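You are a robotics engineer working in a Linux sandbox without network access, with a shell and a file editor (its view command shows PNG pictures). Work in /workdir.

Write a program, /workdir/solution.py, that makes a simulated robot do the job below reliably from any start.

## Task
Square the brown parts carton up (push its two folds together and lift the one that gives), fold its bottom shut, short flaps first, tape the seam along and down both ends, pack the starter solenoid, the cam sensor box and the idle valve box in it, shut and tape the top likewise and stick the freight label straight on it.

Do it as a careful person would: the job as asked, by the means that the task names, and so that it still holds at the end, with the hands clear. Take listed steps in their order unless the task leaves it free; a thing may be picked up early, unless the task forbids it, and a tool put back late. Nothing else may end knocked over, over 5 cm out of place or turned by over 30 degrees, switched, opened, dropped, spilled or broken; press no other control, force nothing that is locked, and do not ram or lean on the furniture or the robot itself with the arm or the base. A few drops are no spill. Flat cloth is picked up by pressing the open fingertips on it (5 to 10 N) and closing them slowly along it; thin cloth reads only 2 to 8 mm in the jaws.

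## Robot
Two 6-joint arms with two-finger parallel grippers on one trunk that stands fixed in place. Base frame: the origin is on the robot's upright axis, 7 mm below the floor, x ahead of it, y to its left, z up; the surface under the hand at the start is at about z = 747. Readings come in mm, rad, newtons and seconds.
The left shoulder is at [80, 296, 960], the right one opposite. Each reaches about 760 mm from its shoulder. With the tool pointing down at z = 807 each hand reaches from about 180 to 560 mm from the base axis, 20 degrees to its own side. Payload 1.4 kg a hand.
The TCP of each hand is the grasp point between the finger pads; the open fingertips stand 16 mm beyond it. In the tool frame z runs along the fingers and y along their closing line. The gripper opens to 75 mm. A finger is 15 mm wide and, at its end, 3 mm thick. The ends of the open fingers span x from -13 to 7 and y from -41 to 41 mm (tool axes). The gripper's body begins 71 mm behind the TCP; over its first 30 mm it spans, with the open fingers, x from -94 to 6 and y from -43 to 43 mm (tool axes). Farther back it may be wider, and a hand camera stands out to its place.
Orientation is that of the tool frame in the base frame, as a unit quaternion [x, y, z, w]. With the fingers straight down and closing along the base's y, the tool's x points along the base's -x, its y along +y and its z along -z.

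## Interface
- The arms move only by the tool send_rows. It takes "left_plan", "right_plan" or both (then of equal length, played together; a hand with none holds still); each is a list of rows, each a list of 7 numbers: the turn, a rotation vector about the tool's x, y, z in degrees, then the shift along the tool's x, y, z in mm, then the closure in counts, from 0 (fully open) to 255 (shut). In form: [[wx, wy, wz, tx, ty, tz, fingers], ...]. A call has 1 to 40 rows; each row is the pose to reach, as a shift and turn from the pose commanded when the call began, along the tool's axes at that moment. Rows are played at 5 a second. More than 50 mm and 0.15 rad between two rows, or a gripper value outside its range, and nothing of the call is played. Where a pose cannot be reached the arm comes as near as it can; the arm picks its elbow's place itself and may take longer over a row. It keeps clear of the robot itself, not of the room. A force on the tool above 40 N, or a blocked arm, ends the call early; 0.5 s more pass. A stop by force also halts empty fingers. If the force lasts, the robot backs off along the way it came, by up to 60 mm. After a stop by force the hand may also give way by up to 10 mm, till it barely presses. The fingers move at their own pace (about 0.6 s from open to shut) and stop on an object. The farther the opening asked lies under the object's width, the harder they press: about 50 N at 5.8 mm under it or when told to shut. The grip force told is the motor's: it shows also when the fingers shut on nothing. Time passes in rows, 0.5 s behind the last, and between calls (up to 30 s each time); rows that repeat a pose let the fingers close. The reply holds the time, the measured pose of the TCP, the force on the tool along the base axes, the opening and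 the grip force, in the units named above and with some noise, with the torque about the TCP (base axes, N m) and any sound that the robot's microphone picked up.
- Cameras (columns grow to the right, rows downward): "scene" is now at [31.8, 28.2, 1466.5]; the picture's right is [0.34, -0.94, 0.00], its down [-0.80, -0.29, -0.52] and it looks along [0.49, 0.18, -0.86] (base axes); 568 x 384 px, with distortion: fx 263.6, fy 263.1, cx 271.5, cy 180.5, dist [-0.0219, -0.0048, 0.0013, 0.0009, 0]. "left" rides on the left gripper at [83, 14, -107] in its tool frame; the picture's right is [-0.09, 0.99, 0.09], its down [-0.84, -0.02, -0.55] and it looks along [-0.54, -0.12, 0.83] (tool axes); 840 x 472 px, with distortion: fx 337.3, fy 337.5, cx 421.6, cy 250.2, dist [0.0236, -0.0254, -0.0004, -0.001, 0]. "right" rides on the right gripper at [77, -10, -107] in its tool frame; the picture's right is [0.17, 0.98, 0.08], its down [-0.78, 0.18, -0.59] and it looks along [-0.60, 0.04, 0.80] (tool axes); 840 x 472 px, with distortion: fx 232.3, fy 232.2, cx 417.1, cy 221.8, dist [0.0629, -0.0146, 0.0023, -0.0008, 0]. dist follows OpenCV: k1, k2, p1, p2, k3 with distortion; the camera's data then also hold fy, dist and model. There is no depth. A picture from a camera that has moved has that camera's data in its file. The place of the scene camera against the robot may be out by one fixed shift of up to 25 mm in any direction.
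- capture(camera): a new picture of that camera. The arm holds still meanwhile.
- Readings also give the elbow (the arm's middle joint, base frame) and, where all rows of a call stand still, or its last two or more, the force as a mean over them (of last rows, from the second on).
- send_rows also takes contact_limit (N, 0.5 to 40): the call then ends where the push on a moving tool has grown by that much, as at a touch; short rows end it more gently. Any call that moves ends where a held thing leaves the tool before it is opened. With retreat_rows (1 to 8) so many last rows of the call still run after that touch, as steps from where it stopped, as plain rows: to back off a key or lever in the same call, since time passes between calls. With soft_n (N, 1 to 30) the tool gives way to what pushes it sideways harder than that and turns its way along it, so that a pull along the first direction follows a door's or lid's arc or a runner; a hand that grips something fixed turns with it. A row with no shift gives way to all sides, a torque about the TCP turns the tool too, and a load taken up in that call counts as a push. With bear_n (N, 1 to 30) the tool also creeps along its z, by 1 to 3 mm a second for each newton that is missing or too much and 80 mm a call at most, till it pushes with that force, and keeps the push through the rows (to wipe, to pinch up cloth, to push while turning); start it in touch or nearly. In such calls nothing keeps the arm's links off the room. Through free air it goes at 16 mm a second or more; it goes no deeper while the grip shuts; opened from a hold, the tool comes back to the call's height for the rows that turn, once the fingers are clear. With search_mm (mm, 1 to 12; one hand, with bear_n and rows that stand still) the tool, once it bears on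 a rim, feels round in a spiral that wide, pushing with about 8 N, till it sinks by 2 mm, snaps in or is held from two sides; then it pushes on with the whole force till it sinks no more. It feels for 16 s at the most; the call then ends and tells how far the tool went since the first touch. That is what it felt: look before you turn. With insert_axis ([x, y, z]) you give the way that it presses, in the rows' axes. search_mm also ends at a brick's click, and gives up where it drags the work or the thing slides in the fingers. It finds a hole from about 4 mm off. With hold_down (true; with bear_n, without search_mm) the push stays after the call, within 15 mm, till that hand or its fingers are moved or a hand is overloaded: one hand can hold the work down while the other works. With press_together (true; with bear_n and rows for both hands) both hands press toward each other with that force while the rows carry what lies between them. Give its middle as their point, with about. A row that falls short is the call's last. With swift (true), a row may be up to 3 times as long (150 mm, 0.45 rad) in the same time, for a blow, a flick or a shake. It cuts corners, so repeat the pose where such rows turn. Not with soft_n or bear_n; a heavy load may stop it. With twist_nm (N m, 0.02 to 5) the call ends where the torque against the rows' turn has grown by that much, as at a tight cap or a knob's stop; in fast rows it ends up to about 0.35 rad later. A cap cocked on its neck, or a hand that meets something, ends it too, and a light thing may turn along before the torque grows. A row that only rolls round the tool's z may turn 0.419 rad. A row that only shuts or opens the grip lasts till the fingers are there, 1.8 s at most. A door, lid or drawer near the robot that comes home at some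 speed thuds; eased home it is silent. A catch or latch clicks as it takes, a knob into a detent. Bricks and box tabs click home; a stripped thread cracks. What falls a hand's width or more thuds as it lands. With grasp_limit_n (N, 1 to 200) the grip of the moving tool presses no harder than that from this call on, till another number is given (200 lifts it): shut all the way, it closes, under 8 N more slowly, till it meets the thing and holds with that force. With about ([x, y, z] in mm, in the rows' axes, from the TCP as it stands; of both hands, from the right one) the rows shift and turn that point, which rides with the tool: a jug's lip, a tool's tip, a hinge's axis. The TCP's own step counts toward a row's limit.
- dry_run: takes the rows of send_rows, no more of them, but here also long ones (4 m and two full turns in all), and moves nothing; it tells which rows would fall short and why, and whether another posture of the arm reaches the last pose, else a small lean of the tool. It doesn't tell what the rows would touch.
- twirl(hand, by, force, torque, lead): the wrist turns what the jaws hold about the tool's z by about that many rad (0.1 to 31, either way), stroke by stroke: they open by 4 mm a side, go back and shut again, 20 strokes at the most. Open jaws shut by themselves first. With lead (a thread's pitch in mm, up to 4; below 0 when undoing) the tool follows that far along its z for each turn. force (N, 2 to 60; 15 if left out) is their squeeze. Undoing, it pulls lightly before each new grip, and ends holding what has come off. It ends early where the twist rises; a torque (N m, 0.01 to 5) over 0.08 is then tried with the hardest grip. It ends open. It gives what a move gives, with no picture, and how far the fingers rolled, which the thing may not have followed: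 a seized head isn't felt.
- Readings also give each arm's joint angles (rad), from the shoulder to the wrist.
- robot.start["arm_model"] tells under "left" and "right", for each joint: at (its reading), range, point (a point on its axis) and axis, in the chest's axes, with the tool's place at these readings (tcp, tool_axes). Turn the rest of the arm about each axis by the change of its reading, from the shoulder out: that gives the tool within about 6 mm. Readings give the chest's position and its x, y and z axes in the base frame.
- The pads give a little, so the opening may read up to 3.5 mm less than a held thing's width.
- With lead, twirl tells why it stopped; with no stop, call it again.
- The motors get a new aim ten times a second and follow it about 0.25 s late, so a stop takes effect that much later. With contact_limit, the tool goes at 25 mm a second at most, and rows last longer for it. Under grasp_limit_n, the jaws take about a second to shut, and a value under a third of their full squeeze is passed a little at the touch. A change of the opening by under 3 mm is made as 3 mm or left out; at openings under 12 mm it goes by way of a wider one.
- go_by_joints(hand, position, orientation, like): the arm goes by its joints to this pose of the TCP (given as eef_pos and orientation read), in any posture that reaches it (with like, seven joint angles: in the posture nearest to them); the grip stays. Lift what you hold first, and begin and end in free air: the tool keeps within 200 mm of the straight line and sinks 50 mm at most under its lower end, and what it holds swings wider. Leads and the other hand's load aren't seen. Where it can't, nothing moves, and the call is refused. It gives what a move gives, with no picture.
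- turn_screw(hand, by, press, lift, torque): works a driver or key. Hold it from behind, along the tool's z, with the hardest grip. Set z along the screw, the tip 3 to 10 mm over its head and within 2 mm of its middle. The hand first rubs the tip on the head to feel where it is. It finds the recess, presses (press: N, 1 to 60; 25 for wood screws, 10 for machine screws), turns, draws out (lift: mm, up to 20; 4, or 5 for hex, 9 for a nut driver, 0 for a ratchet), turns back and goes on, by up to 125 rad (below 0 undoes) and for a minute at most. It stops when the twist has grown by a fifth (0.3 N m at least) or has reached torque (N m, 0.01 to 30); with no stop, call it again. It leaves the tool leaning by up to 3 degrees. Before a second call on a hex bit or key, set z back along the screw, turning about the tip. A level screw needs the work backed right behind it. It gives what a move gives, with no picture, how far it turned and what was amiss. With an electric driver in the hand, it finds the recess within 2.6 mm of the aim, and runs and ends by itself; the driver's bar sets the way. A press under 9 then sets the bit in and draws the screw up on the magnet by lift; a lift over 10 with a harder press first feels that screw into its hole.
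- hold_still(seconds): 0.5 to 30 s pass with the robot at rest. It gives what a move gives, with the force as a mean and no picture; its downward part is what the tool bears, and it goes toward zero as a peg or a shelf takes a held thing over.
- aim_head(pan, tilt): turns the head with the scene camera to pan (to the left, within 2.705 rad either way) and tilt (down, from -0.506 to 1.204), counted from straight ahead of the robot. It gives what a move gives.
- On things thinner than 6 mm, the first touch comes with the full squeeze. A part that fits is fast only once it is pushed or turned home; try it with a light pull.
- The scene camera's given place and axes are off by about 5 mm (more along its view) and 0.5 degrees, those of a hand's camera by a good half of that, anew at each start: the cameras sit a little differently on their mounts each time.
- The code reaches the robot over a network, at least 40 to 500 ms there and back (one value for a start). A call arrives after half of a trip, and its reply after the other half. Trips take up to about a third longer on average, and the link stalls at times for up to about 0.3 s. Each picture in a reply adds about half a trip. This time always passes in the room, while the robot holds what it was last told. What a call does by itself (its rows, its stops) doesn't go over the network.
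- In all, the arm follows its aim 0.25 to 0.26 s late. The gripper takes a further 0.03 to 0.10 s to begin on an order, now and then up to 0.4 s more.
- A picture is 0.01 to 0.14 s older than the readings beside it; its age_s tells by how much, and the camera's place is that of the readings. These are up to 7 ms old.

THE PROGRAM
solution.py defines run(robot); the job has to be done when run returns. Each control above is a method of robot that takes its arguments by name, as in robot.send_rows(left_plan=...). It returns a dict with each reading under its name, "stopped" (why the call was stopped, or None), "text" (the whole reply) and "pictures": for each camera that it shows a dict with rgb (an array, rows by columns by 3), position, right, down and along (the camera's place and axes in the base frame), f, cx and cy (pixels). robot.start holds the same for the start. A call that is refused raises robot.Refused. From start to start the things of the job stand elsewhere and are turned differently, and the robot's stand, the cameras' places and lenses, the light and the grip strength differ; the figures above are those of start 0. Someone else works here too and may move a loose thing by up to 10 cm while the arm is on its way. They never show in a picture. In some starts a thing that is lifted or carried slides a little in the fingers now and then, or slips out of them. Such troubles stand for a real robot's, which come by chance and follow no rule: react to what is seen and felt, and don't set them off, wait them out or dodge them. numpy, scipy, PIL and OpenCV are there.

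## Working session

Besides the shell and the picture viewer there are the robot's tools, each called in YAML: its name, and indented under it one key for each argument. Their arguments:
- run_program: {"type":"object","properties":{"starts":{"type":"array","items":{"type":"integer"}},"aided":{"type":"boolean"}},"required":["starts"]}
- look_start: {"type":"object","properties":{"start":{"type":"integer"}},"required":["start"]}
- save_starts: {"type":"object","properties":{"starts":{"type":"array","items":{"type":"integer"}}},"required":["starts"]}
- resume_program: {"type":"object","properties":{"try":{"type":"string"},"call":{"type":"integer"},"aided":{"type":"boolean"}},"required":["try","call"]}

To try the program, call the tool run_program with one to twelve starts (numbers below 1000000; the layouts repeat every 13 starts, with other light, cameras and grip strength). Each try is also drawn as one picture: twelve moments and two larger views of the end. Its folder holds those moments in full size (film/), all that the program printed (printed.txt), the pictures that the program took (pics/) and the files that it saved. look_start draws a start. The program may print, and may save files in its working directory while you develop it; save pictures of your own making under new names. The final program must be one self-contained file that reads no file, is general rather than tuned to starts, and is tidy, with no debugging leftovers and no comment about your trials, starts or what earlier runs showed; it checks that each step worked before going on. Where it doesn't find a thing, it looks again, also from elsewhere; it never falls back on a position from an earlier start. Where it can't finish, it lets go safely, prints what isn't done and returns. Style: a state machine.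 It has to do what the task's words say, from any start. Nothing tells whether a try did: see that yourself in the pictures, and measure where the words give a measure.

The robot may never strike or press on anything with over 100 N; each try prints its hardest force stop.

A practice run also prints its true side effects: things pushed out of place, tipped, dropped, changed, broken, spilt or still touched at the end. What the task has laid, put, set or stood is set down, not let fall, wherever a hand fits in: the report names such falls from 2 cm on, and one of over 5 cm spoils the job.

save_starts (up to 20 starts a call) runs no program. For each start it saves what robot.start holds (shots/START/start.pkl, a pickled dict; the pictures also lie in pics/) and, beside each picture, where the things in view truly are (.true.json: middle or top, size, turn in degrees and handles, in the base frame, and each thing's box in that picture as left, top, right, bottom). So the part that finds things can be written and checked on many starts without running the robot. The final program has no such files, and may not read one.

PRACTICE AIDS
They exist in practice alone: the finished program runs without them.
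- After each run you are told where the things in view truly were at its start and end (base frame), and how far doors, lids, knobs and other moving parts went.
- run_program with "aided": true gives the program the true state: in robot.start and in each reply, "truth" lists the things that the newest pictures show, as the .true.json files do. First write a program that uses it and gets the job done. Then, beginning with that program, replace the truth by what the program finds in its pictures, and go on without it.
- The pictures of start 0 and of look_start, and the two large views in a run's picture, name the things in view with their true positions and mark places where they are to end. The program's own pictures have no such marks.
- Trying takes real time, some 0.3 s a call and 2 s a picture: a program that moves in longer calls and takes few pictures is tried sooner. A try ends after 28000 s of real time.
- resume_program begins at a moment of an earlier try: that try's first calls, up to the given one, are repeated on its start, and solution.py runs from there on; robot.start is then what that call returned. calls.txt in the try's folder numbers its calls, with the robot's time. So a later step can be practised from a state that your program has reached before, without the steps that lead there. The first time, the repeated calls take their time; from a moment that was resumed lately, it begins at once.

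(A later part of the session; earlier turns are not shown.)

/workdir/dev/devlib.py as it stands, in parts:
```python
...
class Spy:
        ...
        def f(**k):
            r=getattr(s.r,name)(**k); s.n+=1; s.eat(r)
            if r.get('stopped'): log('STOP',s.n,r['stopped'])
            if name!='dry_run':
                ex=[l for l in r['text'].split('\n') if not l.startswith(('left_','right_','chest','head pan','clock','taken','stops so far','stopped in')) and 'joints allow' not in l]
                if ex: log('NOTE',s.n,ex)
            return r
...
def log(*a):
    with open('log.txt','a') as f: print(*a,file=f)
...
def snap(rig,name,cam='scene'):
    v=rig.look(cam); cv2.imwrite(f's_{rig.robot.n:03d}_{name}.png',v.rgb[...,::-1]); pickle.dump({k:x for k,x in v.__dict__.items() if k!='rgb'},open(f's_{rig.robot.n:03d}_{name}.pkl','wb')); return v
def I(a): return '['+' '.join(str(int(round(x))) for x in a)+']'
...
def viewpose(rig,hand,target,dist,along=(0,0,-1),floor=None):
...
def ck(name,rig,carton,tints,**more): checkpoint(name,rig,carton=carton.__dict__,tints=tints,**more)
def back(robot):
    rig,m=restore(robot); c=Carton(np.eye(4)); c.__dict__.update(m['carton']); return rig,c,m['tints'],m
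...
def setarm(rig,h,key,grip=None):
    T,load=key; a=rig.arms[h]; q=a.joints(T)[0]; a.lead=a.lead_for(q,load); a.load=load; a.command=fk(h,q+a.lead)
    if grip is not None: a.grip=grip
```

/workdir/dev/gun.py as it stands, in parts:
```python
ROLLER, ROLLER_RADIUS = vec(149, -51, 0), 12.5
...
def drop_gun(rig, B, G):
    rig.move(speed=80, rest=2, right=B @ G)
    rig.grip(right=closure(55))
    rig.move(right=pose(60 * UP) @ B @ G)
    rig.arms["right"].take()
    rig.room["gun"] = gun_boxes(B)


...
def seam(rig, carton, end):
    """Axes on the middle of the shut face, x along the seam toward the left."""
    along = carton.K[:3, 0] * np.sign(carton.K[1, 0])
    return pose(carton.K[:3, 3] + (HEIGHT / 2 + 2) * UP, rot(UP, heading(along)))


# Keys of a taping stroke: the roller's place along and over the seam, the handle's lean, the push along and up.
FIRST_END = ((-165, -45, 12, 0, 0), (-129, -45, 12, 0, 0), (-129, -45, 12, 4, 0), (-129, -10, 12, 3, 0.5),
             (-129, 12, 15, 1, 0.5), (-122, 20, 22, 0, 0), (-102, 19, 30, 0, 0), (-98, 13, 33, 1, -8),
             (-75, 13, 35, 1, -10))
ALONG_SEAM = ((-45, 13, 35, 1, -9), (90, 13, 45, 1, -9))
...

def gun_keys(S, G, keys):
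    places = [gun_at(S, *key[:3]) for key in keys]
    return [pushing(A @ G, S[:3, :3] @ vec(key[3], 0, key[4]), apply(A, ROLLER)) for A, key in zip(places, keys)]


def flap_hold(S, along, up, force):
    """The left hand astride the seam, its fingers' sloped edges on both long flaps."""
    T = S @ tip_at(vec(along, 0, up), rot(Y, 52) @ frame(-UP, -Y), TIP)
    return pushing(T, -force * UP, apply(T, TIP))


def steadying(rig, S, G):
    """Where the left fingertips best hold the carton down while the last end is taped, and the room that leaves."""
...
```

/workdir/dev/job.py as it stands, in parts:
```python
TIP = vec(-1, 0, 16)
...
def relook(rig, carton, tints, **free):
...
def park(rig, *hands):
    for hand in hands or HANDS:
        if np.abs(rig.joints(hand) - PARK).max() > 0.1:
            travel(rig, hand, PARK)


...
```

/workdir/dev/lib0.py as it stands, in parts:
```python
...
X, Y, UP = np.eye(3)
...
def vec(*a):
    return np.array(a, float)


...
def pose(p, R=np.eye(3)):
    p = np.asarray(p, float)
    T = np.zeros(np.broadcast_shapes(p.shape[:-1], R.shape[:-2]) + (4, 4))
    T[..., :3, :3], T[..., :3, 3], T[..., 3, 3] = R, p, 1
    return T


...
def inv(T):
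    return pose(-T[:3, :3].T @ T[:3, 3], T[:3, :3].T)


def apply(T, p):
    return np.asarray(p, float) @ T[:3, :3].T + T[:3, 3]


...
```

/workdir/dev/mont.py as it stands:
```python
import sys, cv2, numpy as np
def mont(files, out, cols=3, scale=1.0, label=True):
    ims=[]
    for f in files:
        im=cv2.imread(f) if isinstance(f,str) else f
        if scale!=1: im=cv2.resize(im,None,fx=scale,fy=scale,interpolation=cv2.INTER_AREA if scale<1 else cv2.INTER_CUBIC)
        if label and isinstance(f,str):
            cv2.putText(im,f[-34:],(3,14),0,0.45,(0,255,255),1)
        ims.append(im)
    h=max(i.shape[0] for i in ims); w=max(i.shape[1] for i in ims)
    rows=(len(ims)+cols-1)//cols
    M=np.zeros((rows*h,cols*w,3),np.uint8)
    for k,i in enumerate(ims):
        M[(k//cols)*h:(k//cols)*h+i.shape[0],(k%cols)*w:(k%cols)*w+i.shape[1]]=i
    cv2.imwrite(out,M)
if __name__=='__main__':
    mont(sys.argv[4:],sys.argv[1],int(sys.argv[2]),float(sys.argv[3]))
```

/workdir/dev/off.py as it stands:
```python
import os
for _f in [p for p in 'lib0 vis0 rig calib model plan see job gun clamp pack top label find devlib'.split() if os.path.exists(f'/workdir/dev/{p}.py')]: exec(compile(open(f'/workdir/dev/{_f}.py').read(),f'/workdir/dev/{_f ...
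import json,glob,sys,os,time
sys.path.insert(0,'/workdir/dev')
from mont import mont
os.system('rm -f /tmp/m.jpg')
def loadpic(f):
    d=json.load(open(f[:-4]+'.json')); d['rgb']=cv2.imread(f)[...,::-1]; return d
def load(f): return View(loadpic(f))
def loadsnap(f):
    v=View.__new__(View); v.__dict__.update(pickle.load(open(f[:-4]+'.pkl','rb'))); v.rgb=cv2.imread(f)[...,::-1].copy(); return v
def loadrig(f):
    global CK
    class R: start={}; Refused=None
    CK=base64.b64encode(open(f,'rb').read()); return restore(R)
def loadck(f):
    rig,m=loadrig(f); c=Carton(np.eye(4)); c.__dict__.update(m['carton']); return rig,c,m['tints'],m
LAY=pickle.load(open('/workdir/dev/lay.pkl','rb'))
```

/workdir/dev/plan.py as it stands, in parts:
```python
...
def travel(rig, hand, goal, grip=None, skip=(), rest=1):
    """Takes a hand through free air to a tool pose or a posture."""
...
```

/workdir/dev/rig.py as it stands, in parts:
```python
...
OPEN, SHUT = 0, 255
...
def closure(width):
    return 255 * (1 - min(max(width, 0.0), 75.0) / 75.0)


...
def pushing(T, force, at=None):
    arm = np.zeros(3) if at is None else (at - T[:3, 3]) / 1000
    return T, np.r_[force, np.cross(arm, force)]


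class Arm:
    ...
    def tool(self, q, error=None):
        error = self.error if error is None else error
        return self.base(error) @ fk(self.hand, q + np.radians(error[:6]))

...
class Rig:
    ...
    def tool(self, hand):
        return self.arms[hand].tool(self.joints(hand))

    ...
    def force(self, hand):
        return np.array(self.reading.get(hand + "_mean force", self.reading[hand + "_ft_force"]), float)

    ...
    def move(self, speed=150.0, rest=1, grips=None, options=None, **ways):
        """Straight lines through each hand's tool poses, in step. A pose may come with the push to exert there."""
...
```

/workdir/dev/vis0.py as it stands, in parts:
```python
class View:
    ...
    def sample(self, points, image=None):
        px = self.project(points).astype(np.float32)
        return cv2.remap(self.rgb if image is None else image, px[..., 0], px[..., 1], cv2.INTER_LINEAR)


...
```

View /tmp/m.jpg

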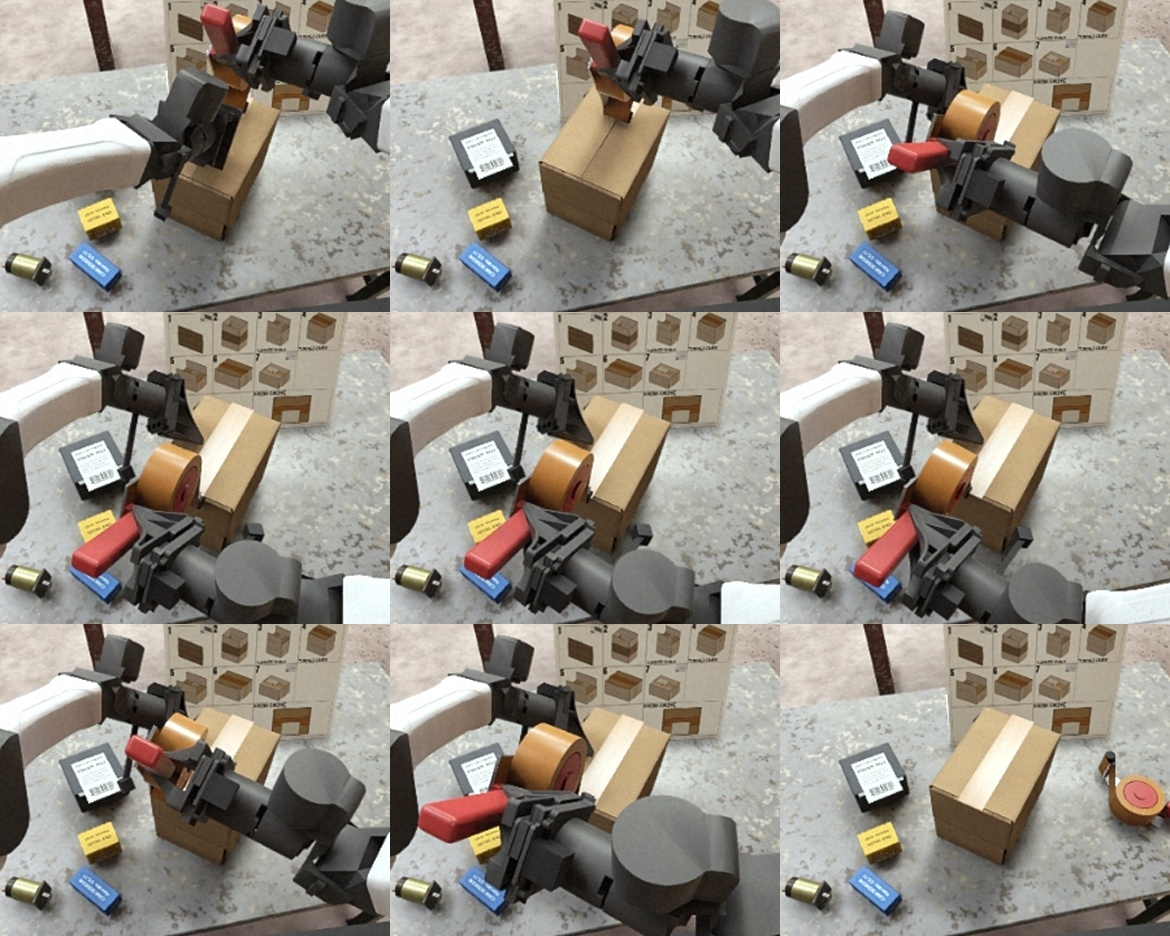

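```bash
cd /workdir; cat > dev/e31.py <<'E'
def main(robot):
    rig,c,tints,m=back(robot); S,G,B2,A=m['S'],m['G'],m['B'],m['A']; rig.robot.n=205
    setarm(rig,'right',gun_keys(S,G,[(-165,-55,15,0,0)])[0]); setarm(rig,'left',flap_hold(S,45,0,16),closure(50))
    G0=G; G=pose(7*X)@G
    def rep(tag):
        A=inv(S)@rig.tool('right')@inv(G)
        log(rig.robot.n,tag,I(apply(A,ROLLER)),'lean',round(math.degrees(math.atan2(-A[0,0],-A[2,0]))),'F',I(rig.force('right')@S[:3,:3]+4.4*UP))
    def go(*ks,**k): rig.move(speed=60,rest=2,right=gun_keys(S,G,ks),**k); rep(ks[-1])
    go(*FIRST_END[:3])
    for k in ((-129,-30,12,3,0),(-129,-15,12,3,0),(-129,-5,12,2.5,0),(-127,6,12,2,-1),(-122,12,12,1.5,-2),(-115,13,15,1,-4),(-100,13,22,1,-6),(-75,13,35,1,-10)): go(k)
    k=gun_keys(S,G,ALONG_SEAM[:1])
    rig.move(speed=80,right=k,left=[flap_hold(S,100,3,10),flap_hold(S,130,12,0),flap_hold(S,155,70,0)]); park(rig,'left')
    go(*ALONG_SEAM[1:])
    T,sp=steadying(rig,S,G)
    travel(rig,'left',pose(35*UP)@T,SHUT); rig.move(speed=80,left=[T,pushing(T,-12*UP+1.5*S[:3,0],apply(T,TIP))])
    ck('steady',rig,c,tints,A=A,B=B2,G=G,S=S,T=T)
    for k in ((106,13,52,1,-6),(116,13,56,.5,-2),(131,8,58,0,-1),(131,-22,58,0,-1),(129,-24,58,-3,-1),(129,-40,58,-4,-1),(129,-65,58,-4,-1),(129,-65,45,-2,0),(129,-65,35,-2,0),(135,-65,25,0,0),(160,-55,30,0,0),(180,70,45,0,0)): go(k)
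    rig.move(left=[T,pose(35*UP)@T]); park(rig,'left')
    travel(rig,'right',pose(50*UP)@B2@G0); drop_gun(rig,B2,G0)
    travel(rig,'right',viewpose(rig,'right',apply(S,[-115,0,-20]),300,S[:3,:3]@vec(.6,-.4,-.7)),OPEN,rest=3); snap(rig,'w','right')
    park(rig); relook(rig,c,tints)
    ck('taped',rig,c,tints,A=A,B=B2,G=G,S=S)
E
./b dev/e31.py runs/049_start8/ck_steady.pkl | tail -2
```

```text
seen [499 -111 865] 147 moved [0 0 0] 88 [90 90 90 90] [0 0 0 0] 1.0 
checkpoint taped 244 100.2 s
```

resume_program:
  try: "049_start8"
  call: 205

```text
start 8: the program ran to its end; ended at 504 s after 36 calls; force stops 0; side effects: none; picture: runs/052_start8/film.png
truly, at the start (base frame, mm): brown parts carton middle [378.0, -123.0, 734.0], turned -96.0 degrees; starter solenoid middle [320.0, 281.0, 756.0], turned 68.0 degrees; brown parts carton inside top [334.0, -118.0, 816.0], turned -96.0 degrees; cam sensor box middle [309.0, 148.0, 752.0], turned 46.0 degrees; idle valve box middle [412.0, 137.0, 757.0], turned 110.0 degrees; freight label middle [549.0, 137.0, 808.0], turned -69.0 degrees; brown parts carton left wall middle [382.0, -88.0, 741.0], turned to 2.0 degrees (shut 90.0, open 0.0); brown parts carton front bottom flap middle [287.0, -113.0, 734.0], turned to 0.0 degrees (shut 90.0, open 0.0); brown parts carton left bottom flap middle [295.0, -79.0, 741.0], turned to 0.0 degrees (shut 90.0, open 0.0); brown parts carton back wall middle [362.0, -282.0, 744.0], turned to 178.0 degrees (shut 90.0, open 0.0); brown parts carton front top flap middle [469.0, -132.0, 734.0], turned to 0.0 degrees (shut 90.0, open 0.0); brown parts carton left top flap middle [469.0, -97.0, 741.0], turned to 0.0 degrees (shut 90.0, open 0.0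); brown parts carton back bottom flap middle [271.0, -272.0, 744.0], turned to 0.0 degrees (shut 90.0, open 0.0); brown parts carton back top flap middle [453.0, -291.0, 744.0], turned to 0.0 degrees (shut 90.0, open 0.0); label feeder middle [574.0, 146.0, 770.0], turned -69.0 degrees; red tape gun middle [470.0, -464.0, 761.0], turned -20.0 degrees
truly, at the end (base frame, mm): brown parts carton middle [369.0, 61.0, 864.0], turned 123.0 degrees; starter solenoid middle [320.0, 281.0, 756.0], turned 68.0 degrees; cam sensor box middle [275.0, 195.0, 752.0], turned -4.0 degrees; idle valve box middle [412.0, 138.0, 757.0], turned 109.0 degrees; freight label middle [549.0, 137.0, 808.0], turned -69.0 degrees; red tape gun middle [438.0, -470.0, 761.0], turned 48.0 degrees
truly, parts that move: brown parts carton left wall turns from 90 (shut) to 0 (open) degrees: 2 at the start, 2 to 89.4 on the way, 89.4 at the end; brown parts carton front bottom flap turns from 90 (shut) to 0 (open) degrees: 0 at the start, 0 to 90.3 on the way, 51.7 at the end; brown parts carton left bottom flap turns from 90 (shut) to 0 (open) degrees: 0 at the start, 0 to 87.7 on the way, 87.7 at the end; brown parts carton back wall turns from 90 (shut) to 0 (open) degrees: 178 at the start, 87.7 to 178 on the way, 90.6 at the end; brown parts carton front top flap turns from 90 (shut) to 0 (open) degrees: 0 at the start, 0 to 0 on the way, 0 at the end; brown parts carton left top flap turns from 90 (shut) to 0 (open) degrees: 0 at the start, 0 to 1.2 on the way, 1.2 at the end; brown parts carton back bottom flap turns from 90 (shut) to 0 (open) degrees: 0 at the start, 0 to 90.3 on the way, 45.8 at the end; brown parts carton back top flap turns from 90 (shut) to 0 (open) degrees: 0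 at the start, -0.4 to 2.1 on the way, -0.4 at the end
```

```bash
cd /workdir; ./last 2 1 | cut -c1-190
```

```text
/workdir/runs/052_start8
NOTE 206 ['heard: rip']
206 (-129, -45, 12, 4, 0) [-127 -1 -45] lean 12 F [-5 0 0]
207 (-129, -30, 12, 3, 0) [-128 0 -34] lean 12 F [-3 0 0]
208 (-129, -15, 12, 3, 0) [-128 0 -21] lean 11 F [-2 0 -1]
209 (-129, -5, 12, 2.5, 0) [-128 0 -11] lean 12 F [-2 0 -1]
210 (-127, 6, 12, 2, -1) [-128 2 -6] lean 11 F [-2 0 -1]
211 (-122, 12, 12, 1.5, -2) [-128 5 -4] lean 11 F [-3 -1 0]
212 (-115, 13, 15, 1, -4) [-128 12 -8] lean 15 F [-4 -1 0]
NOTE 213 ['heard: rip']
213 (-100, 13, 22, 1, -6) [-117 25 -23] lean 21 F [-6 0 0]
214 (-75, 13, 35, 1, -10) [-90 37 -27] lean 32 F [-7 -1 4]
NOTE 215 ['heard: snap']
217 (90, 13, 45, 1, -9) [77 51 -37] lean 42 F [-9 -1 5]
checkpoint steady 219
220 (106, 13, 52, 1, -6) [79 39 -6] lean 51 F [-8 1 5]
221 (116, 13, 56, 0.5, -2) [84 25 23] lean 57 F [-6 2 4]
222 (131, 8, 58, 0, -1) [91 19 41] lean 61 F [-8 2 5]
223 (131, -22, 58, 0, -1) [87 10 40] lean 61 F [-9 3 9]
224 (129, -24, 58, -3, -1) [78 18 35] lean 63 F [-5 1 7]
225 (129, -40, 58, -4, -1) [68 28 26] lean 64 F [-7 3 9]
226 (129, -65, 58, -4, -1) [65 18 22] lean 63 F [-7 1 12]
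227 (129, -65, 45, -2, 0) [73 9 -12] lean 52 F [-4 2 4]
228 (129, -65, 35, -2, 0) [87 -1 -31] lean 41 F [-2 2 2]
229 (135, -65, 25, 0, 0) [105 -6 -41] lean 28 F [-2 2 2]
230 (160, -55, 30, 0, 0) [110 -2 -19] lean 35 F [-7 1 4]
231 (180, 70, 45, 0, 0) [166 1 83] lean 47 F [-2 1 1]
seen [494 -123 865] 155 moved [-6 -12 0] 88 [90 90 90 90] [0 0 0 0] 0.26 
checkpoint taped 241
```

View /tmp/m.jpg

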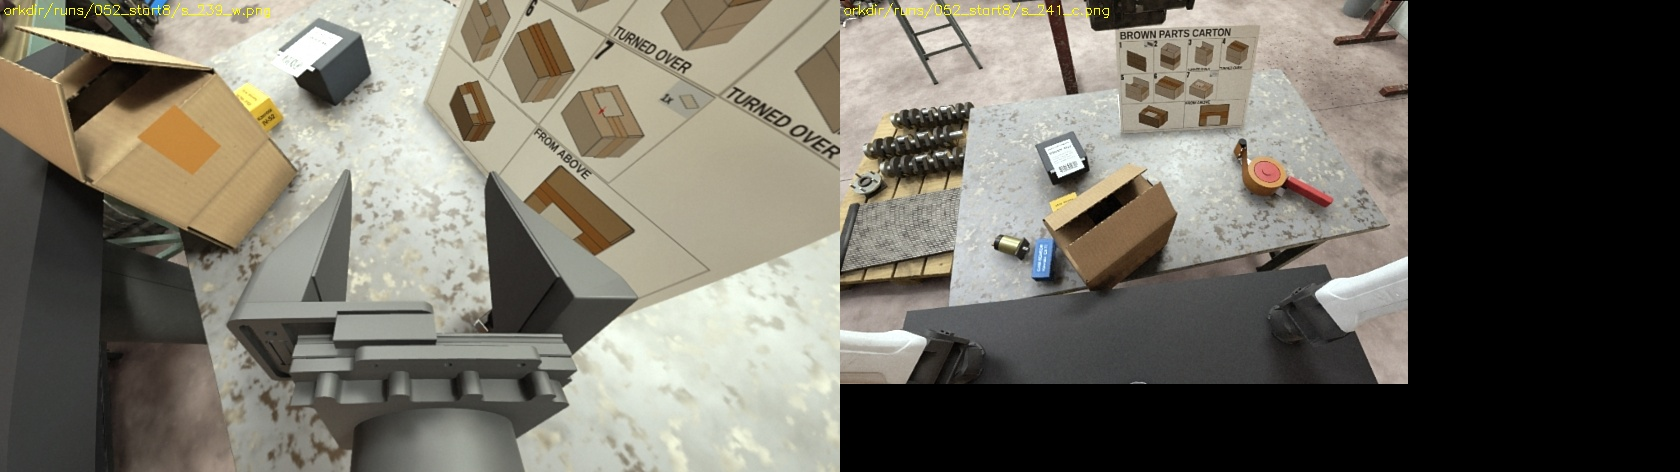

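```bash
cd /workdir; cat dev/e22.py dev/e23.py; cut -c1-95 runs/041*/log.txt runs/042*/log.txt | sed 's/ax \[[^]]*\]//'
```

```text
def main(robot):
    rig,c,tints,m,G,S,key,hold,rep,go,save=taping(robot)
    go((100,13,45,0,-3),(105,16,45,0,0),(135,14,50,0,0))
    go((132,-15,55,0,0),(122,-20,55,0,0))
    go((112,-55,55,0,0))
    go((116,-55,35,0,0))
    go((120,-52,22,0,0))
    go((122,-50,10,0,0))
    go((122,-58,10,0,-6))
    go((122,-58,10,-3,-10)); snap(rig,'wall')
    go((122,-58,10,0,0),(160,-45,20,0,0))
    go((200,20,20,0,0),(150,120,20,0,0)); snap(rig,'wall'); save('cut')
def main(robot):
    rig,c,tints,m,G,S,key,hold,rep,go,save=taping(robot)
    def go(*K):
        rig.move(speed=60,rest=2,right=[key(*k) for k in K]); A=inv(S)@rig.tool('right')@inv(G)
        log(K[-1],I(apply(A,ROLLER)),round(rig.force('right')[2]+4.4,1)); return rig.reading['text']
    go((90,13,45,0,-3),(90,16,45,0,0))
    for z in range(50,165,14):
        if 'snap' in go((90,z,60)): break
    go((-60,40,30)); go((-60,12,30))
    for f in (0.5,1,1.5,2,2.5,3,4,5):
        if 'rip' in go((-60,12,30,0,-f)): break
    go((-60,12,30,0,-6),(40,12,30,0,-6))
    for l in (10,0,-10,-20,-30,-38):
        if 'snap' in go((40,12,l,0,-5)): break
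    else:
        for z,l in ((20,-38),(35,-45),(50,-55)):
            if 'snap' in go((40,z,l,0,0)): break
    go((40,100,0)); snap(rig,'top')
257 (135, 14, 50, 0, 0) [135 0 15] lean 49  F [-2 1 0] L [373 -28 11] W=89.6 bb=90 fb=9
259 (122, -20, 55, 0, 0) [124 1 -21] lean 55  F [2 -1 0] L [373 -29 10] W=89.6 bb=90 fb
261 (112, -55, 55, 0, 0) [118 0 -51] lean 54  F [0 0 1] L [373 -29 10] W=89.6 bb=90 fb
263 (116, -55, 35, 0, 0) [121 -3 -55] lean 34  F [1 -1 0] L [373 -29 10] W=89.6 bb=90 
265 (120, -52, 22, 0, 0) [126 -3 -50] lean 21  F [1 -1 0] L [373 -29 10] W=89.6 bb=90 
267 (122, -50, 10, 0, 0) [132 -6 -43] lean 9  F [2 -1 1] L [373 -29 10] W=89.6 bb=90 f
NOTE 268 ['heard: snap']
269 (122, -58, 10, 0, -6) [109 30 -95] lean 14  F [1 0 1] L [373 -29 10] W=89.6 bb=90 
271 (122, -58, 10, -3, -10) [52 69 -127] lean 23  F [1 0 1] L [373 -29 10] W=89.6 bb=9
274 (160, -45, 20, 0, 0) [162 -1 -41] lean 19  F [-1 2 0] L [373 -29 10] W=89.6 bb=90 
276 (150, 120, 20, 0, 0) [153 -1 119] lean 20  F [0 0 0] L [373 -29 10] W=89.6 bb=90 fb
checkpoint cut 277
(90, 16, 45, 0, 0) [91 1 15] -0.4
(90, 50, 60) [88 0 52] 0.3
(90, 64, 60) [90 -1 62] -1.0
(90, 78, 60) [90 -1 75] -0.2
(90, 92, 60) [91 -2 89] -0.6
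NOTE 261 ['heard: snap']
(90, 106, 60) [90 0 102] -0.4
(-60, 40, 30) [-60 -3 43] 1.3
(-60, 12, 30) [-60 -1 17] 1.1
(-60, 12, 30, 0, -0.5) [-59 1 12] 1.0
NOTE 265 ['heard: rip, rip, rip']
(40, 12, 30, 0, -6) [36 6 7] 4.6
NOTE 266 ['heard: rip']
(40, 12, 10, 0, -5) [37 3 7] 4.6
NOTE 267 ['heard: rip']
(40, 12, 0, 0, -5) [37 3 7] 4.9
(40, 12, -10, 0, -5) [37 3 7] 5.4
NOTE 269 ['heard: rip']
(40, 12, -20, 0, -5) [38 2 7] 4.7
(40, 12, -30, 0, -5) [37 1 8] 5.1
(40, 12, -38, 0, -5) [38 1 8] 4.9
(40, 20, -38, 0, 0) [41 0 21] -0.1
(40, 35, -45, 0, 0) [41 0 38] 1.1
(40, 50, -55, 0, 0) [42 0 54] 1.2
NOTE 275 ['heard: snap']
(40, 100, 0) [42 0 103] -0.2
```

```bash
cd /workdir; python3 - <<'E'
s=open('dev/gun.py').read()
a=s.index("FIRST_END ="); b=s.index("def gun_keys")
s=s[:a]+'''FIRST_END = ((-165, -48, 12, 0, 0), (-129, -48, 12, 0, 0), (-129, -48, 12, 3.5, 0), (-129, -16, 12, 3, 0),
             (-137, -16, 12, 0, 0), (-137, 30, 20, 0, 0), (-97, 28, 33, 0, 0), (-95, 13, 35, 0, 0),
             (-95, 13, 35, 0.5, -7), (-75, 13, 35, 1, -9))
ALONG_SEAM = ((-45, 13, 35, 1, -9), (90, 13, 45, 1, -9))
LAST_END = ((95, 13, 47, 0, 0), (97, 26, 50, 0, 0), (140, 24, 56, 0, 0), (138, -32, 56, 0, 0), (129, -32, 56, 0, 0),
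            (129, -34, 56, -3.5, -0.5), (129, -72, 56, -3.5, -1), (129, -72, 56, 0, 0), (160, -55, 50, 0, 0),
            (175, 50, 45, 0, 0))


'''+s[b:]
open('dev/gun.py','w').write(s)
s=open('dev/e31.py').read()
a=s.index("    go(*FIRST_END[:3])"); b=s.index("    k=gun_keys(S,G,ALONG")
s=s[:a]+"    go(*FIRST_END[:4]); go(*FIRST_END[4:6]); go(FIRST_END[6]); go(*FIRST_END[7:])\n"+s[b:]
a=s.index("    for k in ((106"); b=s.index("    rig.move(left=[T,pose")
s=s[:a]+"    go(*LAST_END[:3]); go(*LAST_END[3:5]); go(LAST_END[5]); go(LAST_END[6]); go(*LAST_END[7:])\n"+s[b:]
open('dev/e31.py','w').write(s)
E
./b dev/e31.py runs/049_start8/ck_steady.pkl | tail -2
```

```text
seen [499 -111 865] 147 moved [0 0 0] 88 [90 90 90 90] [0 0 0 0] 1.0 
checkpoint taped 232 85.4 s
```

resume_program:
  try: "049_start8"
  call: 205

```text
start 8: the program ran to its end; ended at 488 s after 24 calls; force stops 0; side effects: none; picture: runs/053_start8/film.png
truly, at the start (base frame, mm): brown parts carton middle [378.0, -123.0, 734.0], turned -96.0 degrees; starter solenoid middle [320.0, 281.0, 756.0], turned 68.0 degrees; brown parts carton inside top [334.0, -118.0, 816.0], turned -96.0 degrees; cam sensor box middle [309.0, 148.0, 752.0], turned 46.0 degrees; idle valve box middle [412.0, 137.0, 757.0], turned 110.0 degrees; freight label middle [549.0, 137.0, 808.0], turned -69.0 degrees; brown parts carton left wall middle [382.0, -88.0, 741.0], turned to 2.0 degrees (shut 90.0, open 0.0); brown parts carton front bottom flap middle [287.0, -113.0, 734.0], turned to 0.0 degrees (shut 90.0, open 0.0); brown parts carton left bottom flap middle [295.0, -79.0, 741.0], turned to 0.0 degrees (shut 90.0, open 0.0); brown parts carton back wall middle [362.0, -282.0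, 744.0], turned to 178.0 degrees (shut 90.0, open 0.0); brown parts carton front top flap middle [469.0, -132.0, 734.0], turned to 0.0 degrees (shut 90.0, open 0.0); brown parts carton left top flap middle [469.0, -97.0, 741.0], turned to 0.0 degrees (shut 90.0, open 0.0); brown parts carton back bottom flap middle [271.0, -272.0, 744.0], turned to 0.0 degrees (shut 90.0, open 0.0); brown parts carton back top flap middle [453.0, -291.0, 744.0], turned to 0.0 degrees (shut 90.0, open 0.0); label feeder middle [574.0, 146.0, 770.0], turned -69.0 degrees; red tape gun middle [470.0, -464.0, 761.0], turned -20.0 degrees
truly, at the end (base frame, mm): brown parts carton middle [528.0, -44.0, 864.0], turned 146.0 degrees; starter solenoid middle [320.0, 281.0, 756.0], turned 68.0 degrees; brown parts carton inside top [483.0, -112.0, 909.0], turned 146.0 degrees; cam sensor box middle [309.0, 148.0, 752.0], turned 46.0 degrees; idle valve box middle [412.0, 138.0, 757.0], turned 109.0 degrees; freight label middle [549.0, 137.0, 808.0], turned -69.0 degrees; red tape gun middle [437.0, -469.0, 761.0], turned 47.0 degrees
truly, parts that move: brown parts carton left wall turns from 90 (shut) to 0 (open) degrees: 2 at the start, 2 to 89.9 on the way, 89.9 at the end; brown parts carton front bottom flap turns from 90 (shut) to 0 (open) degrees: 0 at the start, 0 to 90.3 on the way, 90.3 at the end; brown parts carton left bottom flap turns from 90 (shut) to 0 (open) degrees: 0 at the start, 0 to 90 on the way, 90 at the end; brown parts carton back wall turns from 90 (shut) to 0 (open) degrees: 178 at the start, 90.1 to 178 on the way, 90.1 at the end; brown parts carton front top flap turns from 90 (shut) to 0 (open) degrees: 0 at the start, 0 to 0 on the way, 0 at the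 end; brown parts carton left top flap turns from 90 (shut) to 0 (open) degrees: 0 at the start, 0 to 1.2 on the way, 1.2 at the end; brown parts carton back bottom flap turns from 90 (shut) to 0 (open) degrees: 0 at the start, 0 to 90.3 on the way, 90.3 at the end; brown parts carton back top flap turns from 90 (shut) to 0 (open) degrees: 0 at the start, 0 to 1 on the way, 0.9 at the end
```

```bash
cd /workdir; ./last 2 1 | cut -c1-190
```

```text
/workdir/runs/053_start8
NOTE 206 ['heard: rip']
206 (-129, -16, 12, 3, 0) [-128 0 -21] lean 12 F [-3 0 -1]
207 (-137, 30, 20, 0, 0) [-135 0 29] lean 20 F [1 0 -1]
208 (-97, 28, 33, 0, 0) [-96 -1 27] lean 32 F [-2 -1 1]
NOTE 209 ['heard: snap, rip']
209 (-75, 13, 35, 1, -9) [-74 0 11] lean 34 F [-1 0 10]
NOTE 210 ['heard: rip']
NOTE 212 ['heard: rip, rip, rip']
212 (90, 13, 45, 1, -9) [95 -3 12] lean 44 F [-1 -1 9]
checkpoint steady 214
215 (140, 24, 56, 0, 0) [140 -2 27] lean 56 F [0 1 0]
216 (129, -32, 56, 0, 0) [133 -3 -30] lean 55 F [1 -1 1]
NOTE 217 ['heard: snap, rip']
217 (129, -34, 56, -3.5, -0.5) [131 -2 -31] lean 55 F [4 0 2]
NOTE 218 ['heard: rip']
218 (129, -72, 56, -3.5, -1) [131 -1 -71] lean 56 F [3 -1 1]
NOTE 219 ['heard: snap']
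219 (175, 50, 45, 0, 0) [175 -2 52] lean 45 F [0 0 -1]
seen [498 -112 865] 147 moved [-2 -1 0] 88 [90 90 90 90] [0 0 0 0] 0.8 
checkpoint taped 229
```

View /tmp/m.jpg

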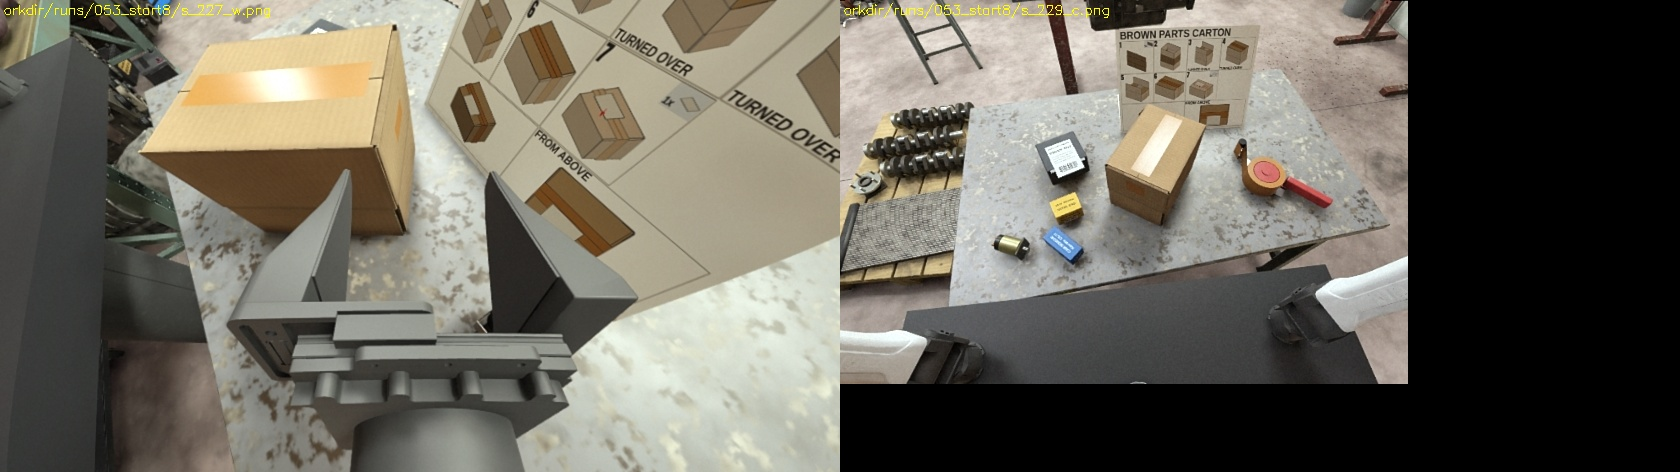

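```bash
cd /workdir; cat > dev/faces.py <<'E'
exec(open('/workdir/dev/off.py').read())
d=sorted(glob.glob('/workdir/runs/*'))[-1]; rig,c,tints,m=loadck(d+'/ck_taped.pkl'); S=seam(rig,c,1)
w=[loadsnap(f) for f in sorted(glob.glob(d+'/s_*_w.png'))]; sc=loadsnap(sorted(glob.glob(d+'/s_*_c.png'))[-1]); ims=[]; k=2.5
def face(v,f,a0,a1):
    a,y=np.meshgrid(np.arange(a0,a1,np.sign(a1-a0)/k),np.arange(50,-50,-1/k)); im=v.sample(apply(S,np.dstack(f(a,y))))[...,::-1].copy()
    for b in range(-120,121,20):
        x=int(abs(b-a0)*k)
        if min(a0,a1)<b<max(a0,a1): cv2.line(im,(x,0),(x,12),(255,0,0)); cv2.putText(im,str(b),(x-12,24),0,.35,(255,0,0))
    ims.append(im); ims.append(0*im[:,:6])
face(w[0],lambda a,y:[0*a-117,y,a],-115,10); face(w[0],lambda a,y:[a,y,0*a],-125,125); face(w[1] if len(w)>1 else sc,lambda a,y:[0*a+117,y,a],10,-115)
cv2.imwrite('/tmp/m.jpg',np.hstack(ims))
E
python3 dev/faces.py
```

```text
(no output)
```

View /tmp/m.jpg

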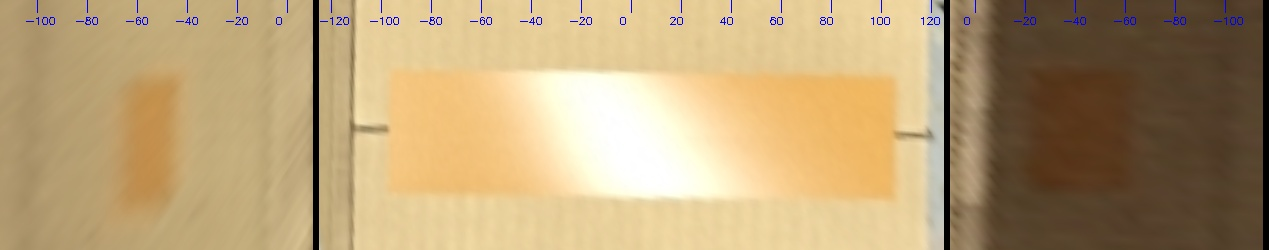

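```bash
cd /workdir; python3 - <<'E'
s=open('dev/e31.py').read()
a=s.index("    go(*FIRST_END[:4])"); b=s.index("    k=gun_keys(S,G,ALONG")
s=s[:a]+"""    go((-165,-45,12,0,0),(-129,-45,12,0,0),(-129,-45,12,1.5,0))
    for f in (2.5,3.5,6): go((-129,-45,12,f,0))
    for z in (-20,-8,0,6,12): go((-129,z,12,6,0))
    go((-135,15,15,0,0),(-135,32,22,0,0),(-107,32,33,0,0))
    for f in (0,1.5,3,5,9): go((-107,17-.7*f,35,0,-f))
    go((-75,11,35,1,-9))
"""+s[b:]
a=s.index("    go(*LAST_END[:3])"); b=s.index("    rig.move(left=[T,pose")
s=s[:a]+"""    go((109,11,50,0,-7)); go((109,15,50,0,-2)); go((109,26,52,0,0),(138,24,56,0,0),(135,-5,56,0,0))
    for f in (2,4,6): go((131,-5,56,-f,0))
    go((131,-58,56,-6,0)); go(*LAST_END[7:])
"""+s[b:]
s=s.replace("-12*UP+1.5*S","-14*UP+2*S")
open('dev/e31.py','w').write(s)
E
./b dev/e31.py runs/049_start8/ck_steady.pkl | tail -1
```

```text
checkpoint taped 247 104.6 s
```

resume_program:
  try: "049_start8"
  call: 205

```text
start 8: the program ran to its end; ended at 509 s after 39 calls; force stops 0; side effects: none; picture: runs/054_start8/film.png
truly, at the start (base frame, mm): brown parts carton middle [378.0, -123.0, 734.0], turned -96.0 degrees; starter solenoid middle [320.0, 281.0, 756.0], turned 68.0 degrees; brown parts carton inside top [334.0, -118.0, 816.0], turned -96.0 degrees; cam sensor box middle [309.0, 148.0, 752.0], turned 46.0 degrees; idle valve box middle [412.0, 137.0, 757.0], turned 110.0 degrees; freight label middle [549.0, 137.0, 808.0], turned -69.0 degrees; brown parts carton left wall middle [382.0, -88.0, 741.0], turned to 2.0 degrees (shut 90.0, open 0.0); brown parts carton front bottom flap middle [287.0, -113.0, 734.0], turned to 0.0 degrees (shut 90.0, open 0.0); brown parts carton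 left bottom flap middle [295.0, -79.0, 741.0], turned to 0.0 degrees (shut 90.0, open 0.0); brown parts carton back wall middle [362.0, -282.0, 744.0], turned to 178.0 degrees (shut 90.0, open 0.0); brown parts carton front top flap middle [469.0, -132.0, 734.0], turned to 0.0 degrees (shut 90.0, open 0.0); brown parts carton left top flap middle [469.0, -97.0, 741.0], turned to 0.0 degrees (shut 90.0, open 0.0); brown parts carton back bottom flap middle [271.0, -272.0, 744.0], turned to 0.0 degrees (shut 90.0, open 0.0); brown parts carton back top flap middle [453.0, -291.0, 744.0], turned to 0.0 degrees (shut 90.0, open 0.0); label feeder middle [574.0, 146.0, 770.0], turned -69.0 degrees; red tape gun middle [470.0, -464.0, 761.0], turned -20.0 degrees
truly, at the end (base frame, mm): brown parts carton middle [380.0, 66.0, 864.0], turned 125.0 degrees; starter solenoid middle [320.0, 281.0, 756.0], turned 68.0 degrees; cam sensor box middle [282.0, 186.0, 752.0], turned 8.0 degrees; idle valve box middle [412.0, 138.0, 757.0], turned 109.0 degrees; freight label middle [549.0, 137.0, 808.0], turned -69.0 degrees; red tape gun middle [438.0, -472.0, 761.0], turned 47.0 degrees
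truly, parts that move: brown parts carton left wall turns from 90 (shut) to 0 (open) degrees: 2 at the start, 2 to 89.5 on the way, 89.5 at the end; brown parts carton front bottom flap turns from 90 (shut) to 0 (open) degrees: 0 at the start, 0 to 90.3 on the way, 52.4 at the end; brown parts carton left bottom flap turns from 90 (shut) to 0 (open) degrees: 0 at the start, 0 to 87.6 on the way, 87.6 at the end; brown parts carton back wall turns from 90 (shut) to 0 (open) degrees: 178 at the start, 87.7 to 178 on the way, 90.5 at the end; brown parts carton front top flap turns from 90 (shut) to 0 (open) degrees: 0 at the start, 0 to 0 on the way, 0 at the end; brown parts carton left top flap turns from 90 (shut) to 0 (open) degrees: 0 at the start, 0 to 1.3 on the way, 1.3 at the end; brown parts carton back bottom flap turns from 90 (shut) to 0 (open) degrees: 0 at the start, 0 to 90.3 on the way, 45.5 at the end; brown parts carton back top flap turns from 90 (shut) to 0 (open) degrees: 0 at the start, -1.7 to 1.6 on the way, -1.4 at the end
```

```bash
cd /workdir; ./last 2 1 | cut -c1-190; python3 dev/faces.py
```

```text
/workdir/runs/054_start8
206 (-129, -45, 12, 1.5, 0) [-130 0 -45] lean 12 F [-3 -1 0]
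207 (-129, -45, 12, 2.5, 0) [-129 -1 -45] lean 12 F [-4 0 0]
NOTE 208 ['heard: rip']
208 (-129, -45, 12, 3.5, 0) [-128 -1 -45] lean 12 F [-4 0 1]
209 (-129, -45, 12, 6, 0) [-125 -1 -45] lean 11 F [-6 0 1]
NOTE 210 ['heard: rip']
210 (-129, -20, 12, 6, 0) [-105 5 -36] lean 7 F [-4 1 -1]
211 (-129, -8, 12, 6, 0) [-105 5 -25] lean 7 F [-3 1 -1]
NOTE 212 ['heard: rip']
212 (-129, 0, 12, 6, 0) [-104 5 -15] lean 7 F [-4 0 -1]
213 (-129, 6, 12, 6, 0) [-105 4 -9] lean 7 F [-5 0 -1]
214 (-129, 12, 12, 6, 0) [-105 4 -4] lean 7 F [-3 1 -1]
215 (-107, 32, 33, 0, 0) [-105 -1 32] lean 32 F [-1 -1 1]
216 (-107, 17.0, 35, 0, 0) [-105 -1 16] lean 34 F [-2 -1 1]
217 (-107, 15.95, 35, 0, -1.5) [-103 4 9] lean 34 F [-1 0 2]
218 (-107, 14.9, 35, 0, -3) [-105 8 3] lean 34 F [-2 -1 2]
219 (-107, 13.5, 35, 0, -5) [-106 20 -17] lean 32 F [-3 0 2]
NOTE 220 ['heard: snap']
220 (-107, 10.7, 35, 0, -9) [-109 30 -28] lean 31 F [-5 -1 4]
221 (-75, 11, 35, 1, -9) [-91 37 -28] lean 32 F [-7 0 4]
224 (90, 13, 45, 1, -9) [79 47 -34] lean 42 F [-8 -1 5]
checkpoint steady 226
227 (109, 11, 50, 0, -7) [78 42 -10] lean 49 F [-9 1 6]
228 (109, 15, 50, 0, -2) [90 18 11] lean 51 F [-3 1 2]
229 (135, -5, 56, 0, 0) [110 -8 56] lean 58 F [-5 0 7]
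230 (131, -5, 56, -2, 0) [97 3 45] lean 60 F [-3 0 5]
231 (131, -5, 56, -4, 0) [87 17 37] lean 61 F [-3 1 4]
232 (131, -5, 56, -6, 0) [81 26 33] lean 62 F [-1 1 2]
233 (131, -58, 56, -6, 0) [62 30 12] lean 63 F [-5 2 8]
234 (175, 50, 45, 0, 0) [161 4 58] lean 46 F [-1 0 0]
seen [494 -119 865] 153 moved [-5 -8 0] 88 [90 90 90 90] [0 0 0 0] 0.26 
checkpoint taped 244
```

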